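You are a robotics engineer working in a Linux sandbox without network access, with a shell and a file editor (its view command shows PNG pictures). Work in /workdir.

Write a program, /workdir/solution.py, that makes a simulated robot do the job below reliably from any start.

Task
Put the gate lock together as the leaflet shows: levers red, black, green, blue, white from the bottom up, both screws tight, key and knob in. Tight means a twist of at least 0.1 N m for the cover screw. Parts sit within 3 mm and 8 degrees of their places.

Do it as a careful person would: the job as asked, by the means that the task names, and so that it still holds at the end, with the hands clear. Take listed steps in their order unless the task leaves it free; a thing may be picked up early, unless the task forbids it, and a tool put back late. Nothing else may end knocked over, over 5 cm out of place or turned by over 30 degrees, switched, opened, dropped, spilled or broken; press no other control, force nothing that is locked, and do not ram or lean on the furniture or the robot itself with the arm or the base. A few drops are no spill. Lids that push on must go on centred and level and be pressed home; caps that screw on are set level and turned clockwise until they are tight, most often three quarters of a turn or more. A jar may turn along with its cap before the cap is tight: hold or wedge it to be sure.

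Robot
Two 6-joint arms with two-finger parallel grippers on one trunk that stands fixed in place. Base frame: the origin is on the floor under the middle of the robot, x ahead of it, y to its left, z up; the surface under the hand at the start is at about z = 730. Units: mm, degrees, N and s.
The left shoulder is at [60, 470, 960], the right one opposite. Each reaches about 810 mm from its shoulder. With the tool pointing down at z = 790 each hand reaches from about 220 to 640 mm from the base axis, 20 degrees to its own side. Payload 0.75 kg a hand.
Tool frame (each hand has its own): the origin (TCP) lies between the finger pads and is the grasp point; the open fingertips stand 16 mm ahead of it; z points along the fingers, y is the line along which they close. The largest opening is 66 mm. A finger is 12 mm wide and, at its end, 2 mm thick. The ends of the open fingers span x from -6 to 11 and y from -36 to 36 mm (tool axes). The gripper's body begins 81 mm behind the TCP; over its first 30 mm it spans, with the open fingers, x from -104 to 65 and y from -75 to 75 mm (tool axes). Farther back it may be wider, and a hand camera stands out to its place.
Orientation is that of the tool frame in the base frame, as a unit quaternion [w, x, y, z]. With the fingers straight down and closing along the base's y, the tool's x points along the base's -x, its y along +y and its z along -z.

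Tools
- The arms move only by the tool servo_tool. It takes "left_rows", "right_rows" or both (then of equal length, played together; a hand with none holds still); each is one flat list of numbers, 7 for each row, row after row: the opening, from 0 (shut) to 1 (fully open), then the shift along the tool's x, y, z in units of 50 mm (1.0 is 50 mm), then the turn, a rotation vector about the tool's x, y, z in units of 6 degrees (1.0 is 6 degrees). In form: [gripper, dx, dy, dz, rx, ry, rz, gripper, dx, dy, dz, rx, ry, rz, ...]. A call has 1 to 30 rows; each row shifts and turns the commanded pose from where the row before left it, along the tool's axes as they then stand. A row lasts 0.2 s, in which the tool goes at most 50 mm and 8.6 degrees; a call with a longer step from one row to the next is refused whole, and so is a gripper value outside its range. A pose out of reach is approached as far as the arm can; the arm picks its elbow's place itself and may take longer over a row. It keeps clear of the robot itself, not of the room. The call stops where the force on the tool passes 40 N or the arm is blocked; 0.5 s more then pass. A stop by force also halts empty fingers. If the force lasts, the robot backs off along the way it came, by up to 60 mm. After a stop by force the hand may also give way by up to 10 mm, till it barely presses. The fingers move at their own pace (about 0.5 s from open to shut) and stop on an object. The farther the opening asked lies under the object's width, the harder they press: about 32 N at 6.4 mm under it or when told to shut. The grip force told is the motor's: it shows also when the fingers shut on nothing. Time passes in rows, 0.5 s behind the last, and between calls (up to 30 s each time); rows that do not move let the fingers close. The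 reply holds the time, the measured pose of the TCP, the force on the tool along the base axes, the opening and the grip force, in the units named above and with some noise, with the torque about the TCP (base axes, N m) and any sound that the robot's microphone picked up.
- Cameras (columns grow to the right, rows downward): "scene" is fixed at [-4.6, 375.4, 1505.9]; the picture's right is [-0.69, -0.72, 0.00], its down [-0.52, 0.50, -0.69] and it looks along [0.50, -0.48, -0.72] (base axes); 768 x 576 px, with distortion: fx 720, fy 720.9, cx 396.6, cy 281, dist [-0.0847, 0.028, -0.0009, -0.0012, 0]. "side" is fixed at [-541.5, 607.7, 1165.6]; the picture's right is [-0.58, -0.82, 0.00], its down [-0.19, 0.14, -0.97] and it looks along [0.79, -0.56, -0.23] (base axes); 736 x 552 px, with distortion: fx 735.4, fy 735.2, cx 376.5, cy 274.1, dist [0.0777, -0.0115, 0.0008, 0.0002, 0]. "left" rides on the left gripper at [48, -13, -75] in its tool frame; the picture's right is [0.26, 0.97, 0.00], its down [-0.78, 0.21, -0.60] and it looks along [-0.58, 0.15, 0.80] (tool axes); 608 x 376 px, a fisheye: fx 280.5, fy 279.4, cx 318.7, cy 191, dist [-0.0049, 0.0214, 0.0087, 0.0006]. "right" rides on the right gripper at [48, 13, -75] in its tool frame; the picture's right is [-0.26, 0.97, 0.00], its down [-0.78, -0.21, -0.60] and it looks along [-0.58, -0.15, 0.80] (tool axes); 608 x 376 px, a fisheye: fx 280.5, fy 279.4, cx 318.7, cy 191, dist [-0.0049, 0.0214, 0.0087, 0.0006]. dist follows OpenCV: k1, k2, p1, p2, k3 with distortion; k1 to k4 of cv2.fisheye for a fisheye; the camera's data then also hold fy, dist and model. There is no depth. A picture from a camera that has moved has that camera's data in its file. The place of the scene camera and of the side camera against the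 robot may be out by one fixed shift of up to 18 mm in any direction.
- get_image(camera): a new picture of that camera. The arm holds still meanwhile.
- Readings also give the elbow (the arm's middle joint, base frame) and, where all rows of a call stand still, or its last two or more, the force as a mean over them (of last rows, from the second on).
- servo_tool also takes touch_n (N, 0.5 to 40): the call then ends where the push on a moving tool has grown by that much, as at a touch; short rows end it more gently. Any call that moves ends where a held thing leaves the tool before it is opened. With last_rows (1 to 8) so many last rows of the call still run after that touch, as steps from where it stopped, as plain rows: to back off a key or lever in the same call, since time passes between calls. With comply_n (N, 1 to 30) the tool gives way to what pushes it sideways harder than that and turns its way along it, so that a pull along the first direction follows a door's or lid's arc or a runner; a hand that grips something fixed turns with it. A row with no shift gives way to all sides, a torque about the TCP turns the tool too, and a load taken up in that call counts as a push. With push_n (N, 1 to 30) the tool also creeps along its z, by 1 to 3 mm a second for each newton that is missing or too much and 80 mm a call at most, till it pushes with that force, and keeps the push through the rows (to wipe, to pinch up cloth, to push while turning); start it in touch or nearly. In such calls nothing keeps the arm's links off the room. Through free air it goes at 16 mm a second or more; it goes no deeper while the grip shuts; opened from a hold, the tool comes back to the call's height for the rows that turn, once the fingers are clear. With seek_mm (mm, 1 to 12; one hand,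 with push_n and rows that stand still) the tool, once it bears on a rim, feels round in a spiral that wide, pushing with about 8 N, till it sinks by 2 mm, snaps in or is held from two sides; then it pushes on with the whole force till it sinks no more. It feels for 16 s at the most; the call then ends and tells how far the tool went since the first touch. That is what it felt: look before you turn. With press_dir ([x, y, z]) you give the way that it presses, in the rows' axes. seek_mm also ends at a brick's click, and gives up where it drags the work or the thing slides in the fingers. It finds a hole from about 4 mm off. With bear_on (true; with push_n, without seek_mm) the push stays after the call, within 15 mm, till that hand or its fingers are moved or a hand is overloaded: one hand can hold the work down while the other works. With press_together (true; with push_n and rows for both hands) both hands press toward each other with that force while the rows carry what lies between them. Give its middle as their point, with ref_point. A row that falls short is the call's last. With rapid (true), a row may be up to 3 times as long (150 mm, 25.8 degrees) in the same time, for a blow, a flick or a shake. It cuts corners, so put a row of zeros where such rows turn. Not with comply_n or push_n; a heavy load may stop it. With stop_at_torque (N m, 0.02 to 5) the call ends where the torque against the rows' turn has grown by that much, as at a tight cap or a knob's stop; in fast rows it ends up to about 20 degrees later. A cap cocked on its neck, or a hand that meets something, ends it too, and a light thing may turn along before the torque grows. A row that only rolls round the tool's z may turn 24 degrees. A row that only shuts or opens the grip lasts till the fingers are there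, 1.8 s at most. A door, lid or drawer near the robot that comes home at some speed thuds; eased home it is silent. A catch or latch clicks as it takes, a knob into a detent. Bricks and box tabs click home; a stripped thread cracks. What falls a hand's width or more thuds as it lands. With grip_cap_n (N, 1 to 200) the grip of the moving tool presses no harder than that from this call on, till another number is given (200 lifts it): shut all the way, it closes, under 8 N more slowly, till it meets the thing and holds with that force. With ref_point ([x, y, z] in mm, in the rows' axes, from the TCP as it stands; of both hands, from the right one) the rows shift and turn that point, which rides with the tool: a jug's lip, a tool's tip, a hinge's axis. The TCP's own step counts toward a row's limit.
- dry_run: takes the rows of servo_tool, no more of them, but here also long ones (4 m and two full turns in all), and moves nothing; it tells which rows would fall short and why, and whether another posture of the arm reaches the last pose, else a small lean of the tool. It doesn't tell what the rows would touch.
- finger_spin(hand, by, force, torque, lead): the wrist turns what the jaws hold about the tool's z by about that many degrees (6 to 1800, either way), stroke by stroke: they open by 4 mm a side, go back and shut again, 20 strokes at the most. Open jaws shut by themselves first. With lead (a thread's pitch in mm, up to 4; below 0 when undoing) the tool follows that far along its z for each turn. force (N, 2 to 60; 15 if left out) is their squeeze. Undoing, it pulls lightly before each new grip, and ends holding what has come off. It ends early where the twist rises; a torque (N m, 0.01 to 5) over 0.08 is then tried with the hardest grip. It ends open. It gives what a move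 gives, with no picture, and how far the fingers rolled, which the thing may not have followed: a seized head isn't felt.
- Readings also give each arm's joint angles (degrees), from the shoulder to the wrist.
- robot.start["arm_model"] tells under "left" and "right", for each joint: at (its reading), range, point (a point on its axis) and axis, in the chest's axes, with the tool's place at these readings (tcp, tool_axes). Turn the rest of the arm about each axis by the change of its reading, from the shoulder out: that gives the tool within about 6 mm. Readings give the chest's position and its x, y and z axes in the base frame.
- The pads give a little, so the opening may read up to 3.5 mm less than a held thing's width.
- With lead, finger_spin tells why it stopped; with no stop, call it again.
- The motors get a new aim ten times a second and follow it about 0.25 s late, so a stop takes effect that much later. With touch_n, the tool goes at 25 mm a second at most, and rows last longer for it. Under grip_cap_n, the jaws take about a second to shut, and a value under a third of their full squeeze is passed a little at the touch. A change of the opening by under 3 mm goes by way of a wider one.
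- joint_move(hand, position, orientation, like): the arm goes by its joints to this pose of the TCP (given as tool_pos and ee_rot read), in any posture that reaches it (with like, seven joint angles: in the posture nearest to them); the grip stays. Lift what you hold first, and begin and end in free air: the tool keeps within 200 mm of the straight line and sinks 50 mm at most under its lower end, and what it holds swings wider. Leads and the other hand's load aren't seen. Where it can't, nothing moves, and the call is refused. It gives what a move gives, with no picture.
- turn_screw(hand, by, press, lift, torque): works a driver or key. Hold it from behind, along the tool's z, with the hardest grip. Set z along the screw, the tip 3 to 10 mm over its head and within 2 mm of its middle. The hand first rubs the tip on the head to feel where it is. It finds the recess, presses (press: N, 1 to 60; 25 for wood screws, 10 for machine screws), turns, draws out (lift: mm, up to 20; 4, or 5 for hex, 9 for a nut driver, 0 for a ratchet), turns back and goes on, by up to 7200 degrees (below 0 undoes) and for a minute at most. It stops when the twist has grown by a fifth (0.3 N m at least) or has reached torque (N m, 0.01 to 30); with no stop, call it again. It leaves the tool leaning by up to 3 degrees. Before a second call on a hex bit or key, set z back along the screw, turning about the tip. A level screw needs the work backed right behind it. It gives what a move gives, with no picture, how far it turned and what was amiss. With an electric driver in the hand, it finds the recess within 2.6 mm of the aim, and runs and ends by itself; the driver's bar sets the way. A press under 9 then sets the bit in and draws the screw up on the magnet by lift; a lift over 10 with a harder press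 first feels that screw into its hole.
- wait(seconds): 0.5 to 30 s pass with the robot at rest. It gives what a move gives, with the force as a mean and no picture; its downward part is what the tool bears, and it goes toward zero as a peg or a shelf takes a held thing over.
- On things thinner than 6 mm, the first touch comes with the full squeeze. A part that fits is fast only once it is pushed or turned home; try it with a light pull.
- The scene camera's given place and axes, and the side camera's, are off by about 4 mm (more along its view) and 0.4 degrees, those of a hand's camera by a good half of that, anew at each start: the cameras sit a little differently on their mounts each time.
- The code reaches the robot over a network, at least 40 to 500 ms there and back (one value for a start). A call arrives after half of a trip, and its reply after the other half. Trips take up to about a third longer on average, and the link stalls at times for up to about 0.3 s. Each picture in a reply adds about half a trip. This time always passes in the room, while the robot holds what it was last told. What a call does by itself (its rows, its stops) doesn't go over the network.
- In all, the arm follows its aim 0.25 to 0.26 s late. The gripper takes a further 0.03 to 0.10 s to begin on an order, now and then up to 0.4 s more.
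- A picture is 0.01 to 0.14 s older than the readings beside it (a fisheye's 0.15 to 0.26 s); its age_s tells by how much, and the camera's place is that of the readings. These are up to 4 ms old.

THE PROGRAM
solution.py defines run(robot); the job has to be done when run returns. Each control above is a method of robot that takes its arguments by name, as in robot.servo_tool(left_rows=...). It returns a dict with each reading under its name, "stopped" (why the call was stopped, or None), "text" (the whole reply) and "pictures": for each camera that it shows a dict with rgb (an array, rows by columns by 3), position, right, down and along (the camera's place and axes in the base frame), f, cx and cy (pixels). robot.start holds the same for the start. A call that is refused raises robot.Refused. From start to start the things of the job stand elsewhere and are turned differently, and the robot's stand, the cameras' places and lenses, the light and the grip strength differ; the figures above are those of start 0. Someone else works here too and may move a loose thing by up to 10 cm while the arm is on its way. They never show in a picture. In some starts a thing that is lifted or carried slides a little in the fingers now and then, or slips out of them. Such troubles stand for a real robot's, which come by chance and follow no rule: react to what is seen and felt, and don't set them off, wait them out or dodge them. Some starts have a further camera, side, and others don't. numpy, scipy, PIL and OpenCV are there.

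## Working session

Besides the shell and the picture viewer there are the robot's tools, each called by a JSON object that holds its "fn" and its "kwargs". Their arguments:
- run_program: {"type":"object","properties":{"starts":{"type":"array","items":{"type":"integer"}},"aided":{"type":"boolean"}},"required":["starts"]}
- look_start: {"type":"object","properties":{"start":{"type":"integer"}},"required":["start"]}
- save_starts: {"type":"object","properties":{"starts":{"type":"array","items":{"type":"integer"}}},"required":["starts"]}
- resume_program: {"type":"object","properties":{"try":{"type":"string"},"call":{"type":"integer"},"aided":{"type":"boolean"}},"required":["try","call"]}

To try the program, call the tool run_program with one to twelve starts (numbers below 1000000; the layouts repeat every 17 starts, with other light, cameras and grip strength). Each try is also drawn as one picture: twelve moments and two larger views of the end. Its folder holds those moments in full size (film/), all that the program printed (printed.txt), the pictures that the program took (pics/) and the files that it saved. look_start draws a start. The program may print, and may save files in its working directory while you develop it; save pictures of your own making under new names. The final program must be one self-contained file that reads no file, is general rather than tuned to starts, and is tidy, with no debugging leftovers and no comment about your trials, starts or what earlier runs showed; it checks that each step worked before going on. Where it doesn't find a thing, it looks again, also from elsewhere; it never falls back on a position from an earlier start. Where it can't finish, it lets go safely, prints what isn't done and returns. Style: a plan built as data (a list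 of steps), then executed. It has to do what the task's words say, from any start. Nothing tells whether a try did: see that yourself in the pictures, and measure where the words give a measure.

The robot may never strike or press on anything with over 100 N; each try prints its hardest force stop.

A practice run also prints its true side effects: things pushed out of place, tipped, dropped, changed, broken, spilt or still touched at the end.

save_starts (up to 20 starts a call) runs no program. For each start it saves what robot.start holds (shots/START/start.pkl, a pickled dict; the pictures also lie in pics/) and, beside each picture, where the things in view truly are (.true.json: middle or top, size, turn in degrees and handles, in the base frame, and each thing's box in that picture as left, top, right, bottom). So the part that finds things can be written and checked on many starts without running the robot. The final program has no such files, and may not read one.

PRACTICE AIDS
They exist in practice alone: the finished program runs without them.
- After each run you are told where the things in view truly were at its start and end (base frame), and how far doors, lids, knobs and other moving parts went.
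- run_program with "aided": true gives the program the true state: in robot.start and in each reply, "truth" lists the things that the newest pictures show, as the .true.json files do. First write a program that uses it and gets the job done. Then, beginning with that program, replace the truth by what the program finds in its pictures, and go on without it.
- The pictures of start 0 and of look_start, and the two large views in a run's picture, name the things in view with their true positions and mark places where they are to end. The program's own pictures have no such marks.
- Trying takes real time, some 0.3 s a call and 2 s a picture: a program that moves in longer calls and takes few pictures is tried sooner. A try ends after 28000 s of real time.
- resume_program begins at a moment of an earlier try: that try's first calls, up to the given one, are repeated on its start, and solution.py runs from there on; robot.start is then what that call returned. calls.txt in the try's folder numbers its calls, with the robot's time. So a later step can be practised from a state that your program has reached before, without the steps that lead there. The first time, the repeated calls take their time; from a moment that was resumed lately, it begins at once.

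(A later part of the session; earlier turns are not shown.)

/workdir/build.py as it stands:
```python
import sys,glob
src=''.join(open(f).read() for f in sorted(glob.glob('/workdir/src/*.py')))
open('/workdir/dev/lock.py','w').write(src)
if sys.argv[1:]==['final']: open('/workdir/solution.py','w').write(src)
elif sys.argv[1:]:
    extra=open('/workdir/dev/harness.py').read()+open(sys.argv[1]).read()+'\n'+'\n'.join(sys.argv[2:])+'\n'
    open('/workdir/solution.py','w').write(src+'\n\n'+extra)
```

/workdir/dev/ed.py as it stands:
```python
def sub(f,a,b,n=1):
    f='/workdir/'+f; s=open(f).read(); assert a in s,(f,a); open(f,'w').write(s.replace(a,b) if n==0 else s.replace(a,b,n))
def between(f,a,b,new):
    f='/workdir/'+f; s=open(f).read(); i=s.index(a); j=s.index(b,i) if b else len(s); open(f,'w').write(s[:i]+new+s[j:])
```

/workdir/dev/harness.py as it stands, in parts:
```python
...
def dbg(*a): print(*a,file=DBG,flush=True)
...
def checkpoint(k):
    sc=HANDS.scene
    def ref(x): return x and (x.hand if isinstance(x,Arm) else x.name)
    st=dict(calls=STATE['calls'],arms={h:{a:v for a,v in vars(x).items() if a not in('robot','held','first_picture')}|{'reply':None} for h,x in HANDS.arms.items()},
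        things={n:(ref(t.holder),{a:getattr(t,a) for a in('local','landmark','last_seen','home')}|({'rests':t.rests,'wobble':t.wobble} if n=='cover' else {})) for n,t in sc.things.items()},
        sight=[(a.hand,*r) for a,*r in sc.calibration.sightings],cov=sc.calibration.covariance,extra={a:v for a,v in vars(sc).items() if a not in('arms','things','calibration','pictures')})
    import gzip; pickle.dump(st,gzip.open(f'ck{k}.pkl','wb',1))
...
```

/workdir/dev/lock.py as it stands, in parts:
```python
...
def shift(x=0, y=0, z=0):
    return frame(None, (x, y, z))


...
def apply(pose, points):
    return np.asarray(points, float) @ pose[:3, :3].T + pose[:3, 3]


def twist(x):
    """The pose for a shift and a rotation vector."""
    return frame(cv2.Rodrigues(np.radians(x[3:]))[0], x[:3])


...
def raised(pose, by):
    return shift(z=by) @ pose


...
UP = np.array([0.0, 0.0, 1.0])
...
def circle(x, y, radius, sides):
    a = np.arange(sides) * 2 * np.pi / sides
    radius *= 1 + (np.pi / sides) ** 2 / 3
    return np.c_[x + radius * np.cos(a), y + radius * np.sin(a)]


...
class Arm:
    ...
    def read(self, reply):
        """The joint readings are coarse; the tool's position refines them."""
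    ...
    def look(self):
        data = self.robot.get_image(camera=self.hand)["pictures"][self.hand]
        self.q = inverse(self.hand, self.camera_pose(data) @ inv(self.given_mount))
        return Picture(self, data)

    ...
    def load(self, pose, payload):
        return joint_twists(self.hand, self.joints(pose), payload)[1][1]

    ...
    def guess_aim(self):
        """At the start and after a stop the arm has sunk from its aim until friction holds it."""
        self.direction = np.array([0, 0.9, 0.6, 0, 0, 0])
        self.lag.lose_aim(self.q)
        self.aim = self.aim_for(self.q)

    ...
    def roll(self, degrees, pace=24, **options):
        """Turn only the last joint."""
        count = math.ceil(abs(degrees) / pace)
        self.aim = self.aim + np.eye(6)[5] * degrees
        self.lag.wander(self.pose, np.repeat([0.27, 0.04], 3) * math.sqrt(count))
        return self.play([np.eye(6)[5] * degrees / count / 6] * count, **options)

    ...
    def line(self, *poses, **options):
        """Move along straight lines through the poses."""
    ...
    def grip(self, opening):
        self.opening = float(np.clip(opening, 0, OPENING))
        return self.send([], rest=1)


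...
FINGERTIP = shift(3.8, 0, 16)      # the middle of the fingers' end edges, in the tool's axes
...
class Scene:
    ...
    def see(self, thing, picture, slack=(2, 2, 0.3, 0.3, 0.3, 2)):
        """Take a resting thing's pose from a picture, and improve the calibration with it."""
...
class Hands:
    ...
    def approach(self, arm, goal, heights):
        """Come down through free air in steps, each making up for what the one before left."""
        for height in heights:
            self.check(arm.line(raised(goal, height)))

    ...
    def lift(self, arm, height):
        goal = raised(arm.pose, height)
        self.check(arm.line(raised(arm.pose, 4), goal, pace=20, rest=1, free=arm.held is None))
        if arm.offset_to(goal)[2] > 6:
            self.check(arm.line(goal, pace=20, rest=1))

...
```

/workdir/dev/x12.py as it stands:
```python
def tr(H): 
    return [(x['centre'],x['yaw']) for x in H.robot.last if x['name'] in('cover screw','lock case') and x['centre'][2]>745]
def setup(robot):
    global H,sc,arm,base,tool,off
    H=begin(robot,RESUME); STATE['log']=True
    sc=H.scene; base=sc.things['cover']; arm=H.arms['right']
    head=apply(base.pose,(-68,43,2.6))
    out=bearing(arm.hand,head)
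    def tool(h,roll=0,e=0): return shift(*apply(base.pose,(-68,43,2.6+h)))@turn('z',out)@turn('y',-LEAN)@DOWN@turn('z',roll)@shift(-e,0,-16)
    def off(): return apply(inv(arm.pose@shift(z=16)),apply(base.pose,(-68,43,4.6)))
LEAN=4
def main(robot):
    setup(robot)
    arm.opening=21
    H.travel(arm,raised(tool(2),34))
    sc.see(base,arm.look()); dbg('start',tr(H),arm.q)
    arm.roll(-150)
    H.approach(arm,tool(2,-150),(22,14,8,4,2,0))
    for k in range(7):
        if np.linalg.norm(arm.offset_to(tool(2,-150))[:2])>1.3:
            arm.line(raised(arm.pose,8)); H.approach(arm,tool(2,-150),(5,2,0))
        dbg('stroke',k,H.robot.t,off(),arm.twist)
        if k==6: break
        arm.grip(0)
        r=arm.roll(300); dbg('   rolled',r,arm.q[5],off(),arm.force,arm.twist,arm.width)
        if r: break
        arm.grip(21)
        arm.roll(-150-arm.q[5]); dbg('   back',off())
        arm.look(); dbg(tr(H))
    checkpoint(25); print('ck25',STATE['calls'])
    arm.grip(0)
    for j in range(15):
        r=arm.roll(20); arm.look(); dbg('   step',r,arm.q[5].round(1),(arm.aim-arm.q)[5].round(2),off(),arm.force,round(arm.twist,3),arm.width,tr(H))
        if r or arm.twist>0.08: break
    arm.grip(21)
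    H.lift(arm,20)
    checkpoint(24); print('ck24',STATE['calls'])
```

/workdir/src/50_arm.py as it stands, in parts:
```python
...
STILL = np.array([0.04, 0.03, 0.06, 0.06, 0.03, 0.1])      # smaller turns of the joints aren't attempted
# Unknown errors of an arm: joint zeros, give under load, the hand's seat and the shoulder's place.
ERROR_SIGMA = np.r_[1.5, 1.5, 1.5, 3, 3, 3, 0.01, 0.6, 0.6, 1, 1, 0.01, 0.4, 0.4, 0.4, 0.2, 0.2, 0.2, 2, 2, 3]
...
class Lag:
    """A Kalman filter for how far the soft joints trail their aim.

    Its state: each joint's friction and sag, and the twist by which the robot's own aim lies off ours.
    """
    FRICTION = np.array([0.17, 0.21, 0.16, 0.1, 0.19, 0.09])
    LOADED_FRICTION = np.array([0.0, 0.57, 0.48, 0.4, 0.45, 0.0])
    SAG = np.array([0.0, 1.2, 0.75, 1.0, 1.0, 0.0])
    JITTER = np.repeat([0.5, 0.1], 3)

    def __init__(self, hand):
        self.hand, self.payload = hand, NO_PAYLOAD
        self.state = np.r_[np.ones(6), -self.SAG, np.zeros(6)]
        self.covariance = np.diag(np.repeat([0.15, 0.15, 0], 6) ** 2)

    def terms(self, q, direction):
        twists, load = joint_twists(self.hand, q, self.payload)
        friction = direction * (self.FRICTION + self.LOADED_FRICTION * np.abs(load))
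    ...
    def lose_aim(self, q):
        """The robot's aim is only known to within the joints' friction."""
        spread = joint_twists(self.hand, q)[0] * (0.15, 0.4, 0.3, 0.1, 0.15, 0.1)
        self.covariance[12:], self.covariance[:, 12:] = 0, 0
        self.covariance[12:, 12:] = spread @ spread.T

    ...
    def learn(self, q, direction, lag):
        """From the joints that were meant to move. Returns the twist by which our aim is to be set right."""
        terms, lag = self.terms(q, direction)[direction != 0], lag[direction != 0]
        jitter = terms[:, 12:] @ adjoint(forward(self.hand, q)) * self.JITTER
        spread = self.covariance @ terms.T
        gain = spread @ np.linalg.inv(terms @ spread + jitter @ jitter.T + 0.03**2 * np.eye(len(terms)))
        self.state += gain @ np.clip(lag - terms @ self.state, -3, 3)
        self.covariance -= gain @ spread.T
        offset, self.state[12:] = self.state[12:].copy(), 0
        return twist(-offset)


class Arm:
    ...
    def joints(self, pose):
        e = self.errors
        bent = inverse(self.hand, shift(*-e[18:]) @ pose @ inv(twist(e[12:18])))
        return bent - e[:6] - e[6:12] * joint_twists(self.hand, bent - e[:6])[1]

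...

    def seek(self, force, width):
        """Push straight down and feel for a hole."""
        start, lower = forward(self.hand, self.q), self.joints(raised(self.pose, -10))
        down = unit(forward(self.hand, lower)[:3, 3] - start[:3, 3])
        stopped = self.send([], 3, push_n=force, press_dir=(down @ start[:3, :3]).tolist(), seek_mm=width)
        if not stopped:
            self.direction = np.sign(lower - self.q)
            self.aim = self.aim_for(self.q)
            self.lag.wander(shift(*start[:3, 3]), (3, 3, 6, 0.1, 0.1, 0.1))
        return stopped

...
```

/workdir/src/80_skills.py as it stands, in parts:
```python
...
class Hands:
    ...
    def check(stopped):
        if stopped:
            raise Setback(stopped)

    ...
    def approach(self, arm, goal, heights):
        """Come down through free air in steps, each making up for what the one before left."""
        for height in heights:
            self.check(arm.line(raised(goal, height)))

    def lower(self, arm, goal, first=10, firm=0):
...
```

```bash
cd /workdir; grep -vE "approach|#" runs/040_start1/dbg.txt | sed -e 's/  */ /g' | cut -c1-220
```

```text
start [([407.0, -89.0, 748.0], -85.0), ([445.0, -17.0, 761.0], -103.0)] [49.23 58.41 41.37 0.99 76.51 -0.89]
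stroke 0 601.2 [-0.33 1. 0.17] 0.0082500770590482
 grip right 0 -> 9.6 32.3
 rolled None 148.7 [-0.53 -0.97 0.1 ] [ 5.4 6. -0.3] 0.02639553113305576 9.5
 grip right 21 -> 20.5 0.0
 back [-0.71 0.55 1.77]
[([407.0, -88.0, 748.0], -85.0), ([445.0, -17.0, 760.0], -35.0)]
stroke 1 610.4 [0.34 1.18 1.76] -0.0020231716913076594
 grip right 0 -> 9.4 33.6
 rolled None 150.1 [-0.52 -0.27 2.02] [-0.5 1.1 -3.9] -0.01076501107060934 9.4
 grip right 21 -> 20.6 0.1
 back [-1.17 -0.11 3.77]
[([407.0, -88.0, 748.0], -85.0), ([444.0, -17.0, 759.0], 28.0)]
stroke 2 619.6 [-0.42 0.92 4.05] -0.032945104323857194
 grip right 0 -> 9.1 33.0
 rolled None 149.7 [-0.54 -0.42 3.71] [-0.1 0.7 1.5] 0.018381406559985405 9.1
 grip right 21 -> 21.1 0.1
 back [-2.69 0.72 4.75]
[([407.0, -88.0, 748.0], -85.0), ([444.0, -17.0, 759.0], 104.0)]
stroke 3 632.3 [ 0.68 -0.33 -0.76] 0.004529822895615384
 grip right 0 -> 9.4 33.5
 rolled None 148.5 [ 0.61 0.34 -0.53] [-0.9 -0.6 1.1] 0.016068531156962874 9.4
 grip right 21 -> 20.6 0.1
 back [ 0.39 -0.06 1.03]
[([407.0, -89.0, 748.0], -85.0), ([443.0, -17.0, 758.0], 159.0)]
stroke 4 644.8 [-0.52 0.77 -0.92] 0.04027376766193484
 grip right 0 -> 9.5 33.1
 rolled None 149.2 [-0.84 1.67 -0.29] [6.1 6.7 0.6] 0.02721962524268215 9.5
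 grip right 21 -> 20.8 0.1
 back [0.93 2.44 3.55]
[([406.0, -89.0, 748.0], -84.0), ([442.0, -17.0, 757.0], -140.0)]
stroke 5 658.4 [ 0.33 -0.07 4.34] 0.00907844516814209
 grip right 0 -> 0.0 25.8
 rolled None 148.8 [ 1.05 -4.27 4.56] [-2.3 -2.2 2.2] 0.04121500979521864 0.0
 grip right 21 -> 20.9 0.1
 back [-1.92 -1.82 4.47]
[([406.0, -89.0, 748.0], -84.0), ([442.0, -17.0, 757.0], -134.0)]
stroke 6 671.9 [ 1.69 -0.41 -0.78] -0.03465435739966059
 grip right 0 -> 9.7 33.0
 step None -131.0 0.18 [ 3.53 0.49 -0.57] [ 5. 4.6 -0.1] 0.034 9.7 [([406.0, -89.0, 748.0], -84.0), ([442.0, -17.0, 757.0], -153.0)]
 step None -111.1 0.27 [ 3.16 -0.77 -0.14] [4. 4.9 0.4] 0.011 9.7 [([406.0, -89.0, 748.0], -84.0), ([442.0, -17.0, 757.0], -173.0)]
 step None -90.6 -0.19 [ 2.72 -1.82 -0.43] [ 4.2 5. -1.7] -0.04 9.7 [([406.0, -89.0, 749.0], -84.0), ([442.0, -17.0, 757.0], 167.0)]
 step None -70.7 -0.16 [ 1.89 -2.25 -0.17] [ 3.5 4.3 -2.9] -0.02 9.7 [([406.0, -89.0, 748.0], -84.0), ([442.0, -17.0, 757.0], 146.0)]
 step None -51.1 0.22 [ 1.03 -2.86 -0.3 ] [ 2.3 3.6 -0.1] 0.019 9.6 [([406.0, -89.0, 748.0], -84.0), ([442.0, -17.0, 757.0], 127.0)]
 step None -30.8 -0.06 [-0.15 -2.88 -0.08] [ 3.1 3.6 -0.4] -0.006 9.7 [([406.0, -89.0, 748.0], -84.0), ([442.0, -17.0, 757.0], 106.0)]
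 step None -11.1 0.23 [-0.96 -2.51 -0.06] [ 3.8 3.2 -0.1] 0.024 9.6 [([406.0, -89.0, 748.0], -84.0), ([442.0, -17.0, 757.0], 86.0)]
 step None 9.0 0.18 [-1.96 -2. -0.38] [ 2.1 1.9 -0.1] -0.015 9.6 [([406.0, -89.0, 748.0], -84.0), ([442.0, -17.0, 756.0], 66.0)]
 step None 28.8 0.4 [-2.31 -1.24 -0.13] [ 3.6 3.5 -0.3] 0.049 9.6 [([406.0, -89.0, 748.0], -84.0), ([442.0, -17.0, 756.0], 45.0)]
 step None 48.7 0.48 [-4.96 0.32 0.22] [-1.4 -1.3 -6.2] 0.014 9.6 [([404.0, -90.0, 748.0], -84.0), ([440.0, -18.0, 756.0], 25.0)]
 step None 68.8 0.39 [-4.9 1.98 0.02] [1.6 1.6 0.3] 0.012 9.6 [([404.0, -90.0, 748.0], -84.0), ([440.0, -18.0, 756.0], 5.0)]
 step None 88.9 0.28 [-3.61 3.55 -0.19] [-2.3 -1.4 -5.8] 0.011 9.6 [([404.0, -90.0, 748.0], -84.0), ([440.0, -18.0, 756.0], -15.0)]
 step None 109.0 0.17 [-2.22 4.83 0.01] [ 0.5 1.9 -0.9] 0.002 9.6 [([404.0, -90.0, 748.0], -84.0), ([440.0, -18.0, 756.0], -35.0)]
 step None 129.1 0.07 [-0.52 5.2 -0.34] [ 1.1 1.5 -2.8] 0.001 9.6 [([404.0, -90.0, 748.0], -84.0), ([440.0, -18.0, 756.0], -56.0)]
 step None 148.6 0.59 [1.39 5.33 0.11] [ 1.5 1. -0.8] 0.001 9.6 [([404.0, -90.0, 748.0], -84.0), ([440.0, -18.0, 756.0], -75.0)]
 grip right 21 -> 20.5 0.1
```

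```bash
cd /workdir; python3 - <<'E'
s=open('dev/x12.py').read()
s=s[:s.index('def main')]+'''
def place(roll,e,h=1.5,look=True):
    arm.opening=21
    arm.line(raised(arm.pose,12)); arm.roll(roll-arm.q[5])
    sc.see(base,arm.look()); dbg('  ',tr(H))
    H.approach(arm,tool(h,roll,e),(7,4,2,0))
    arm.grip(0); dbg('  placed',off())
def show(n): dbg('   ',n,arm.q[5].round(1),(arm.aim-arm.q)[5].round(2),off(),arm.force,round(arm.twist,3),arm.width)
def main(robot):
    setup(robot)
    place(-150,0); arm.roll(300); show('long'); arm.grip(21)
    done=False
    for k in range(5):
        place(-40,2)
        for j in range(5):
            arm.roll(16); show('step')
            if arm.twist>0.07: done=True; break
        arm.grip(21)
        if done: break
    checkpoint(26); print('ck26',STATE['calls'])
    for n in ('slow','slow','fast','fast','rapid','deep','shut','spin'):
        dbg('TECH',n)
        place(-24,3.8,0 if n=='deep' else 1.5)
        try:
            if n=='slow':
                for j in range(4): arm.roll(10,pace=4); show(n)
            elif n in('fast','deep'): arm.roll(47.9); show(n)
            elif n=='rapid': arm.roll(50,pace=25,rapid=True); show(n)
            elif n=='shut':
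                arm.grip(21); arm.opening=0; arm.roll(60,pace=15); show(n)
            elif n=='spin':
                arm.read(H.robot.finger_spin(hand='right',by=45,force=60,torque=0.3)); arm.guess_aim(); show(n)
        except H.robot.Refused as e: dbg('refused',e)
        arm.grip(21)
    H.lift(arm,20); arm.look(); dbg(tr(H))
'''
open('dev/x13.py','w').write(s)
E
python3 build.py dev/x13.py "RESUME='/workdir/runs/040_start1/ck24.pkl'"
```

```text
(no output)
```

{"fn": "resume_program", "kwargs": {"try": "040_start1", "call": 532, "aided": true}}

```text
start 1: the program ran to its end; ended at 708 s after 11 calls; force stops 0; side effects: none; picture: runs/041_start1/film.png
truly, at the start (base frame, mm): lock case middle [408.0, -64.0, 748.0], turned -86.0 degrees; dead bolt middle [362.0, -250.0, 742.0], turned 89.0 degrees; brass ward ring middle [570.0, 152.0, 734.0], turned 164.0 degrees; red-marked lock lever middle [447.0, 190.0, 746.0], turned -90.0 degrees; black-marked lock lever middle [293.0, 190.0, 746.0], turned -90.0 degrees; green-marked lock lever middle [500.0, 190.0, 746.0], turned -90.0 degrees; blue-marked lock lever middle [345.0, 190.0, 746.0], turned -90.0 degrees; white-marked lock lever middle [394.0, 190.0, 746.0], turned -90.0 degrees; bevelled latch middle [275.0, -320.0, 742.0], turned 64.0 degrees; brass follower middle [427.0, 281.0, 743.0], turned 91.0 degrees; lock cover plate middle [516.0, -306.0, 751.0], turned -88.0 degrees; gate key middle [527.0, -33.0, 779.0], turned -92.0 degrees; brass door knob middle [556.0, -80.0, 767.0], turned 178.0 degrees; cover screw middle [269.0, 35.0, 742.0], turned -116.0 degrees; cover screw middle [254.0, 125.0, 742.0], turned -74.0 degrees; cross screwdriver middle [250.0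, -108.0, 745.0], turned -95.0 degrees
truly, at the end (base frame, mm): lock case middle [404.0, -90.0, 748.0], turned -84.0 degrees; dead bolt middle [406.0, -120.0, 746.0], turned -84.0 degrees; bevelled latch middle [447.0, -114.0, 746.0], turned -84.0 degrees; lock cover plate middle [404.0, -90.0, 767.0], turned -84.0 degrees; gate key middle [527.0, -33.0, 779.0], turned -92.0 degrees; brass door knob middle [556.0, -80.0, 767.0], turned 178.0 degrees; cover screw middle [269.0, 35.0, 742.0], turned -116.0 degrees; cover screw middle [440.0, -18.0, 756.0], turned -75.0 degrees; lever rest middle [402.0, 189.0, 737.0], turned -90.0 degrees; cross screwdriver middle [250.0, -108.0, 745.0], turned -95.0 degrees
setback stopped in row 4 (right hand): the arm was blocked (upper arm on something outside); the commanded pose is now the measured one
cpu 2
```

```bash
cd /workdir; grep -vE "approach|#|grip" runs/041_start1/dbg.txt | sed -e 's/  */ /g' | cut -c1-220
```

```text
 [([404.0, -90.0, 748.0], -84.0), ([440.0, -18.0, 756.0], -75.0)]
 !! servo_tool 543 stopped in row 4 (right hand): the arm was blocked (upper arm on something outside); the commanded pose is now the measured one ["right joints allow a turn about the tool's z of: [360.0, -50.0]", 'the 
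```

```bash
cd /workdir; grep -vE "#" runs/041_start1/dbg.txt | sed -e 's/  */ /g' | cut -c1-700; cat runs/041_start1/calls.txt | tail -12; python3 - <<'E'
import pickle,numpy as np
np.set_printoptions(precision=2,suppress=True,linewidth=200)
for c in pickle.load(open('/workdir/runs/041_start1/calls.pkl','rb')): print(c['call'],len(c['aims']),c['aim0'],c['aims'][-1] if len(c['aims']) else '',c['q'],c['force'],c['pose'][:3,3])
E
```

```text
 [([404.0, -90.0, 748.0], -84.0), ([440.0, -18.0, 756.0], -75.0)]
 !! servo_tool 543 stopped in row 4 (right hand): the arm was blocked (upper arm on something outside); the commanded pose is now the measured one ["right joints allow a turn about the tool's z of: [360.0, -50.0]", 'the right upper arm leant on something, up to 44 N', 'hardest press of base, trunk or arm so far: 42 N', 'stops so far: 1', 'stopped in row 4 (right hand): the arm was blocked (upper arm on something outside); the commanded pose is now the measured one']
532 692.3 s servo_tool
533 693.3 s servo_tool
534 696.6 s servo_tool
535 696.7 s get_image
536 698.4 s servo_tool
537 699.3 s servo_tool
538 700.2 s servo_tool
539 703.8 s servo_tool
540 704.7 s servo_tool
541 705.6 s servo_tool
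542 706.5 s servo_tool
543 707.9 s servo_tool
533 1 [ 49.59  54.96  45.19   0.9   72.96 148.8 ] [ 49.58  54.03  44.66   0.99  74.42 148.9 ] [ 49.59  56.32  45.94   1.    73.98 148.9 ] [ 1.  1. -2.] [437.74 -16.81 813.55]
536 1 [  49.58   53.66   45.2     0.99   74.22 -150.  ] [  49.77   57.     48.23    0.74   69.78 -150.38] [  49.66   57.64   48.22    0.82   69.95 -150.5 ] [0.4 1.3 1.6] [437.48 -17.65 788.83]
537 1 [  49.71   56.86   48.25    0.72   69.82 -150.57] [  49.89   57.26   47.89    0.85   69.45 -150.19] [  49.78   58.24   48.26    0.79   69.79 -150.3 ] [-2.6 -2.7  0.6] [435.6  -18.03 782.51]
538 1 [  49.91   57.45   47.54    0.85   69.62 -150.2 ] [  49.77   56.51   47.94    0.85   69.22 -150.28] [  49.77   58.29   48.18    0.89   69.29 -150.3 ] [ 0.  -0.5 -0.4] [436.73 -16.36 782.54]
543 1 [  51.77  123.71   11.96   -1.63  129.85 -150.14] [   49.77 -4161.84   996.97     1.04  -640.83  -150.28] [  33.47  -85.47  159.64   25.08   25.63 -172.4 ] [-0.2 -1.2 -2. ] [ 196.8  -335.64 1099.13]
```

```bash
cd /workdir/dev; cat > t9.py <<'E'
import sys,types,pickle,gzip,lock,numpy as np
sys.modules['solmod']=lock
np.set_printoptions(precision=3,suppress=True,linewidth=200)
for f in ['037_start1/ck%d'%k for k in (2,5,7,9,11,13,99)]+['040_start1/ck24','037_start2/ck99','037_start5/ck99','037_start3/ck99']:
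    st=pickle.load(gzip.open(f'../runs/{f}.pkl'))
    for h,a in st['arms'].items():
        P=a['lag'].covariance; print(f,h,'asym %.1e'%np.abs(P-P.T).max(),'mineig %.1e'%np.linalg.eigvalsh((P+P.T)/2).min(),a['lag'].state[:12])
E
python3 t9.py
```

```text
037_start1/ck2 left asym 2.7e-13 mineig 5.3e-04 [ 0.898  1.062  0.948  1.051  1.063  1.051  0.    -1.209 -0.714 -1.001 -1.002  0.   ]
037_start1/ck2 right asym 7.7e-11 mineig 5.4e-04 [ 0.91   0.992  1.152  1.024  1.018  1.15   0.    -1.421 -0.56  -1.016 -0.987  0.   ]
037_start1/ck5 left asym 4.6e-09 mineig 2.1e-04 [ 0.699  1.016  0.838  1.055  0.898  1.075  0.    -1.257 -0.68  -1.004 -1.005  0.   ]
037_start1/ck5 right asym 1.4e-10 mineig 5.2e-04 [ 0.906  0.991  1.147  1.025  1.016  1.169  0.    -1.396 -0.559 -1.02  -0.986  0.   ]
037_start1/ck7 left asym 1.2e-02 mineig 8.6e-05 [ 0.706  1.013  0.813  1.244  0.754  1.052  0.    -1.255 -0.696 -1.015 -0.997 -0.   ]
037_start1/ck7 right asym 1.6e-08 mineig 2.9e-04 [ 0.843  0.987  1.084  1.037  0.965  1.176  0.    -1.363 -0.582 -1.023 -0.979  0.   ]
037_start1/ck9 left asym 2.2e-01 mineig 8.3e-05 [ 0.708  1.004  0.787  1.234  0.758  1.017  0.    -1.285 -0.733 -1.015 -0.993  0.   ]
037_start1/ck9 right asym 7.3e-06 mineig 2.1e-04 [ 0.818  0.995  1.07   1.076  0.979  1.186  0.    -1.325 -0.579 -1.026 -0.974  0.   ]
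037_start1/ck11 left asym 1.1e+05 mineig -3.1e-01 [ 0.7    0.994  0.772  1.413  0.806  1.114  0.    -1.299 -0.583 -1.013 -1.016  0.   ]
037_start1/ck11 right asym 1.1e-04 mineig 2.0e-04 [ 0.82   0.999  1.086  1.105  0.971  1.16   0.    -1.325 -0.649 -1.026 -0.975  0.   ]
037_start1/ck13 left asym 1.1e+05 mineig -3.1e-01 [ 0.7    0.994  0.772  1.413  0.806  1.114  0.    -1.299 -0.583 -1.013 -1.016  0.   ]
037_start1/ck13 right asym 1.3e-01 mineig 1.3e-04 [ 0.715  0.998  1.044  1.106  1.01   1.08   0.    -1.373 -0.613 -1.057 -0.955 -0.004]
037_start1/ck99 left asym 1.1e+05 mineig -3.1e-01 [ 0.7    0.994  0.772  1.413  0.806  1.114  0.    -1.299 -0.583 -1.013 -1.016  0.   ]
037_start1/ck99 right asym 3.0e+13 mineig -1.2e+12 [  0.649 -48.909 -82.102 -12.399 319.188  -2.281   0.      7.353  68.293  -0.926  36.058  -0.068]
040_start1/ck24 left asym 1.1e+05 mineig -3.1e-01 [ 0.7    0.994  0.772  1.413  0.806  1.114  0.    -1.299 -0.583 -1.013 -1.016  0.   ]
040_start1/ck24 right asym 3.2e+05 mineig -7.1e-03 [ 0.742  0.987  0.966  1.073  1.011  1.042  0.    -1.366 -0.598 -1.057 -0.946 -0.004]
037_start2/ck99 left asym 8.1e+12 mineig -4.1e+09 [ -2.008   2.546   7.048   1.081 -34.235   0.689   0.    -20.607  -5.052  -0.9    -1.417  -0.001]
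037_start2/ck99 right asym 4.4e-09 mineig 5.0e-04 [ 0.65   1.026  0.967  0.972  1.047  1.133  0.    -1.18  -0.751 -1.01  -1.004 -0.   ]
037_start5/ck99 left asym 4.3e-04 mineig 8.5e-05 [ 0.613  1.087  0.92   1.257  0.738  1.254  0.    -1.233 -0.87  -1.021 -0.974 -0.   ]
037_start5/ck99 right asym 2.9e-08 mineig 3.0e-04 [ 0.798  1.084  0.762  1.344  1.254  1.239  0.    -1.253 -0.482 -1.039 -0.995  0.   ]
037_start3/ck99 left asym 1.7e-02 mineig 1.7e-04 [ 0.253  0.943  0.668  1.34   0.803  1.187  0.    -1.125 -0.67  -1.125 -1.057 -0.   ]
037_start3/ck99 right asym 1.0e+12 mineig -9.8e+05 [ 0.966  1.052  0.909  1.344  0.909  1.214  0.    -1.13  -0.845 -1.036 -0.976 -0.   ]
```

```bash
cd /workdir; python3 - <<'E'
import sys; sys.path.insert(0,'dev')
from ed import *
sub('src/50_arm.py','''        self.covariance -= gain @ spread.T
''','''        self.covariance -= gain @ spread.T
        self.covariance = (self.covariance + self.covariance.T) / 2
''')
sub('src/50_arm.py','''    FRICTION = np.array([0.17, 0.21, 0.16, 0.1, 0.19, 0.09])
    LOADED_FRICTION = np.array([0.0, 0.57, 0.48, 0.4, 0.45, 0.0])
    SAG = np.array([0.0, 1.2, 0.75, 1.0, 1.0, 0.0])
    JITTER = np.repeat([0.5, 0.1], 3)
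''','''    FRICTION = np.array([0.15, 0.21, 0.15, 0.11, 0.18, 0.1])
    LOADED_FRICTION = np.array([0.0, 0.57, 0.45, 0.4, 0.45, 0.0])
    SAG = np.array([0.0, 1.25, 0.7, 1.0, 1.0, 0.0])
    JITTER = np.repeat([0.35, 0.12], 3)
''')
sub('src/50_arm.py','''    def seek(self, force, width):''','''    def glide_path(self, goal, pivot):
        """The pose for each height above the goal, tilted about the pivot so that no joint sticks on the way down."""
        def pose(height, tilt):
            return shift(*pivot + height * UP) @ twist(np.r_[0, 0, 0, height * tilt, 0]) @ shift(*-pivot) @ goal

        def briskness(tilt):
            change = (self.joints(goal) - self.joints(pose(5, tilt)))[:5] / BRISK
            return np.r_[change[1], np.abs(change)].min()

        return functools.partial(pose, tilt=max(circle(0, 0, TILT_RATE, 16), key=briskness))

    def seek(self, force, width):''')
sub('src/50_arm.py','''# Unknown errors of an arm''','''BRISK = np.array([0.2, 0.3, 0.7, 0.5, 0.7])                # turns that they follow without sticking
TILT_RATE = 0.18            # degrees for each mm of a glide
# Unknown errors of an arm''')
sub('src/80_skills.py','''        for height in heights:
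            self.check(arm.line(raised(goal, height)))
''','''        path = arm.glide_path(goal, (goal @ FINGERTIP)[:3, 3])
        for height in heights:
            self.check(arm.line(path(height)))
''')
s=open('dev/x13.py').read()
s=s.replace("    head=apply(base.pose","    for a in H.arms.values(): a.lag=Lag(a.hand); a.lag.lose_aim(a.q)\n    head=apply(base.pose")
s=s.replace("(7,4,2,0)","(14,9,4.5,0)").replace("H.approach(arm,tool(h,roll,e)","if True: H.approach(arm,tool(h,roll,e)")
open('dev/x13.py','w').write(s)
E
python3 build.py dev/x13.py "RESUME='/workdir/runs/040_start1/ck24.pkl'"
```

```text
(no output)
```

{"fn": "resume_program", "kwargs": {"try": "040_start1", "call": 532, "aided": true}}

```text
start 1: the program ran to its end; ended at 832 s after 124 calls; force stops 0; side effects: none; picture: runs/042_start1/film.png
truly, at the start (base frame, mm): lock case middle [408.0, -64.0, 748.0], turned -86.0 degrees; dead bolt middle [362.0, -250.0, 742.0], turned 89.0 degrees; brass ward ring middle [570.0, 152.0, 734.0], turned 164.0 degrees; red-marked lock lever middle [447.0, 190.0, 746.0], turned -90.0 degrees; black-marked lock lever middle [293.0, 190.0, 746.0], turned -90.0 degrees; green-marked lock lever middle [500.0, 190.0, 746.0], turned -90.0 degrees; blue-marked lock lever middle [345.0, 190.0, 746.0], turned -90.0 degrees; white-marked lock lever middle [394.0, 190.0, 746.0], turned -90.0 degrees; bevelled latch middle [275.0, -320.0, 742.0], turned 64.0 degrees; brass follower middle [427.0, 281.0, 743.0], turned 91.0 degrees; lock cover plate middle [516.0, -306.0, 751.0], turned -88.0 degrees; gate key middle [527.0, -33.0, 779.0], turned -92.0 degrees; brass door knob middle [556.0, -80.0, 767.0], turned 178.0 degrees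; cover screw middle [269.0, 35.0, 742.0], turned -116.0 degrees; cover screw middle [254.0, 125.0, 742.0], turned -74.0 degrees; cross screwdriver middle [250.0, -108.0, 745.0], turned -95.0 degrees
truly, at the end (base frame, mm): lock case middle [405.0, -90.0, 748.0], turned -84.0 degrees; dead bolt middle [406.0, -120.0, 746.0], turned -84.0 degrees; brass ward ring middle [370.0, -95.0, 738.0], turned 92.0 degrees; white-marked lock lever middle [397.0, -78.0, 756.0], turned -85.0 degrees; brass follower middle [435.0, -65.0, 747.0], turned -84.0 degrees; lock cover plate middle [405.0, -89.0, 767.0], turned -84.0 degrees; gate key middle [527.0, -33.0, 779.0], turned -92.0 degrees; brass door knob middle [556.0, -80.0, 767.0], turned 178.0 degrees; cover screw middle [269.0, 35.0, 742.0], turned -116.0 degrees; cover screw middle [440.0, -17.0, 755.0], turned -139.0 degrees; key block middle [525.0, -83.0, 745.0], turned -92.0 degrees; screw block middle [525.0, 80.0, 738.0], turned -90.0 degrees; lever rest middle [402.0, 189.0, 737.0], turned -90.0 degrees; cross screwdriver middle [250.0, -108.0, 745.0], turned -95.0 degrees; lock leaflet middle [706.0, -139.0, 863.0], turned -87.0 degrees; cover rest middle [516.0, -306.0, 737.0], turned -88.0 degrees
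ck26 567
cpu 6
```

```bash
cd /workdir; grep -vE "#|grip" runs/042_start1/dbg.txt | sed -e 's/  */ /g' | cut -c1-180
```

```text
 [([404.0, -90.0, 748.0], -84.0), ([440.0, -18.0, 756.0], -75.0)]
 approach 0 [ 0.99 -0.02 0.39] [0.07 0.18 0.02]
 placed [-1.21 -1.14 -0.05]
 long 149.4 0.41 [-0.06 -1.56 -0.46] [-0.2 -1.9 4.5] 0.015 9.5
 [([404.0, -90.0, 748.0], -84.0), ([439.0, -17.0, 755.0], -14.0)]
 approach 0 [ 0.22 -0.54 0.39] [0.16 0.09 0.29]
 placed [1.68 0.36 0.21]
 step -24.6 0.64 [1.98 0.27 0.18] [-1.6 -4. 1.6] -0.018 9.0
 step -8.3 0.34 [2.42 0.7 0.25] [0.4 0.9 2.6] 0.033 9.0
 step 7.8 0.24 [2.63 0.85 0.35] [ 0.9 -0.5 4.2] -0.008 9.0
 step 23.6 0.44 [3. 0.5 0.05] [-0.9 -1.8 5.7] 0.003 9.0
 step 39.6 0.44 [ 3.25 0.49 -0.03] [ 0.3 -2.9 6.9] 0.035 9.0
 [([404.0, -90.0, 748.0], -84.0), ([439.0, -17.0, 755.0], -95.0)]
 approach 0 [ 0.76 -0.05 0.49] [-0.09 -0.19 0.22]
 placed [2.79 0.55 0.35]
 step -24.5 0.48 [2.75 0.72 0.42] [ 0.5 -2.1 0.6] 0.007 9.5
 step -9.0 0.98 [3.01 0.58 0.1 ] [-2.2 -4.6 1.2] 0.151 9.8
TECH slow
 [([404.0, -90.0, 748.0], -83.0), ([439.0, -17.0, 755.0], -124.0)]
 approach 0 [-0.26 0.48 0.46] [ 0.24 -0. -0.16]
 placed [ 4.62 -0.34 0.1 ]
 slow -15.8 1.48 [ 4.74 -0.29 0.37] [-3.9 -6.2 1.7] 0.17 9.3
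 slow -5.2 0.88 [4.92 0.08 0.43] [1.1 0.8 8.8] 0.107 9.4
 slow 4.7 0.98 [5.33 0.08 0.41] [-5.5 -5.8 3.9] 0.101 9.4
 slow 14.7 0.98 [6.2 0.11 0.57] [ 0.3 -0.9 4.1] 0.081 9.4
TECH slow
 [([404.0, -90.0, 748.0], -83.0), ([439.0, -17.0, 755.0], -133.0)]
 approach 0 [-0.22 -2. 0.4 ] [-0.13 0.01 -0. ]
 placed [ 2.41 -0.55 0.4 ]
 slow -15.6 1.11 [ 2.48 -0.33 0.5 ] [-3.1 -3.8 5.6] 0.176 9.0
 slow -5.3 0.81 [ 3.17 -0.24 0.15] [-3.8 -3.9 2.6] 0.13 9.1
 slow 4.9 0.61 [ 3.95 -0.13 0.4 ] [-4. -5.4 3.1] 0.083 9.2
 slow 14.7 0.81 [4.5 0.09 0.38] [0.1 0.8 2.4] 0.105 8.8
TECH fast
 [([405.0, -90.0, 748.0], -84.0), ([440.0, -17.0, 755.0], -137.0)]
 approach 0 [0.45 0.55 1.05] [ 0.18 -0.23 -0.05]
 placed [ 4.74 -0.06 0.59]
 fast 22.7 0.8 [5.99 0.16 0.93] [-0.6 -0.5 8.3] 0.041 9.2
TECH fast
 [([405.0, -89.0, 748.0], -84.0), ([440.0, -17.0, 755.0], -138.0)]
 approach 0 [-0.55 -0.55 1.3 ] [ 0.07 0.03 -0.07]
 placed [ 3.3 -0.19 0.94]
 fast 23.0 0.51 [5.73 0.25 1.08] [ 1.6 -0.2 6.8] 0.063 9.2
TECH rapid
 [([404.0, -89.0, 748.0], -84.0), ([440.0, -17.0, 755.0], -138.0)]
 approach 0 [ 1.24 -0.26 -0.18] [-0.11 0.23 -0.07]
 placed [ 4.41 0.15 -1.02]
 rapid 24.8 0.71 [ 6.91 0.8 -0.66] [3.5 3.7 5.8] 0.079 8.9
TECH deep
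 [([405.0, -89.0, 748.0], -84.0), ([441.0, -17.0, 755.0], -138.0)]
 approach 0 [0.41 0.38 2.36] [-0.21 -0.02 -0.19]
 placed [ 4.61 -0.22 0.49]
 deep 22.8 0.53 [ 6.02 -0.16 0.72] [ 1.6 0.6 10. ] 0.06 9.3
TECH shut
 [([405.0, -89.0, 748.0], -84.0), ([441.0, -17.0, 755.0], -138.0)]
 approach 0 [0.5 0.89 1.2 ] [0.15 0.09 0.16]
 placed [ 5.19 -0.42 0.79]
 shut 34.1 1.5 [8.23 0.07 1.3 ] [-3.6 -6.4 2.2] 0.102 9.1
TECH spin
 [([405.0, -89.0, 748.0], -84.0), ([441.0, -17.0, 755.0], -139.0)]
 approach 0 [ 1.04 -0.69 1.53] [ 0.12 -0.27 0.14]
 placed [3.64 0.35 1.19]
 !! finger_spin 653 None ['fingers rolled: 45.0', 'strokes: 1']
 spin 20.1 0.0 [ 2.11 -0.77 1.25] [-1.2 -1.2 0.3] -0.01 17.3
[([405.0, -90.0, 748.0], -84.0), ([440.0, -17.0, 755.0], -139.0)]
```

```bash
cd /workdir; python3 - <<'E'
import pickle
s=pickle.load(open('shots/0/start.pkl','rb'))
m=s['arm_model']['right']
print({k:(v if k!='joints' else [(j['at'],j['range']) for j in v]) for k,v in m.items()} if isinstance(m,dict) else m)
E
grep -h "allow a turn" runs/0[34]*/dbg.txt | cut -c1-260 | grep -o "joints allow[^]]*]" | head -5; ls runs/042_start1/pics | tail -3
```

```text
{'at': [52.81, 21.01, 0.0, 77.13, 0.04, 82.79, 52.54], 'range': [[-175.0, 175.0], [-104.0, 70.0], [0.0, 0.0], [2.0, 178.0], [-175.0, 175.0], [-105.0, 126.0], [-175.0, 175.0]], 'point': [[60.0, -470.0, -48.0], [60.0, -470.0, 0.0], [60.0, -470.0, 0.0], [158.6, -340.0, 258.7], [278.3, -182.3, 230.4], [338.1, -103.4, 216.2], [337.0, -104.8, 111.5]], 'axis': [[0.0, 0.0, 1.0], [-0.7966, 0.6044, 0.0], [0.0, 0.0, 0.0], [-0.7966, 0.6044, 0.0], [0.5984, 0.7886, -0.1416], [-0.7966, 0.6045, 0.0007], [-0.0104, -0.0125, -0.9999]], 'slides': [False, False, False, False, False, False, False], 'tcp': [336.1, -105.9, 16.5], 'tool_axes': [[-0.9999, -0.0037, 0.0096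], [-0.0038, 0.9999, -0.0125], [-0.0096, -0.0125, -0.9999]]}
joints allow a turn about the tool's z of: [170.0, -170.0]
joints allow a turn about the tool's z of: [130.0, -210.0]
joints allow a turn about the tool's z of: [140.0, -210.0]
joints allow a turn about the tool's z of: [360.0, -50.0]
700_right.png
709_right.json
709_right.png
```

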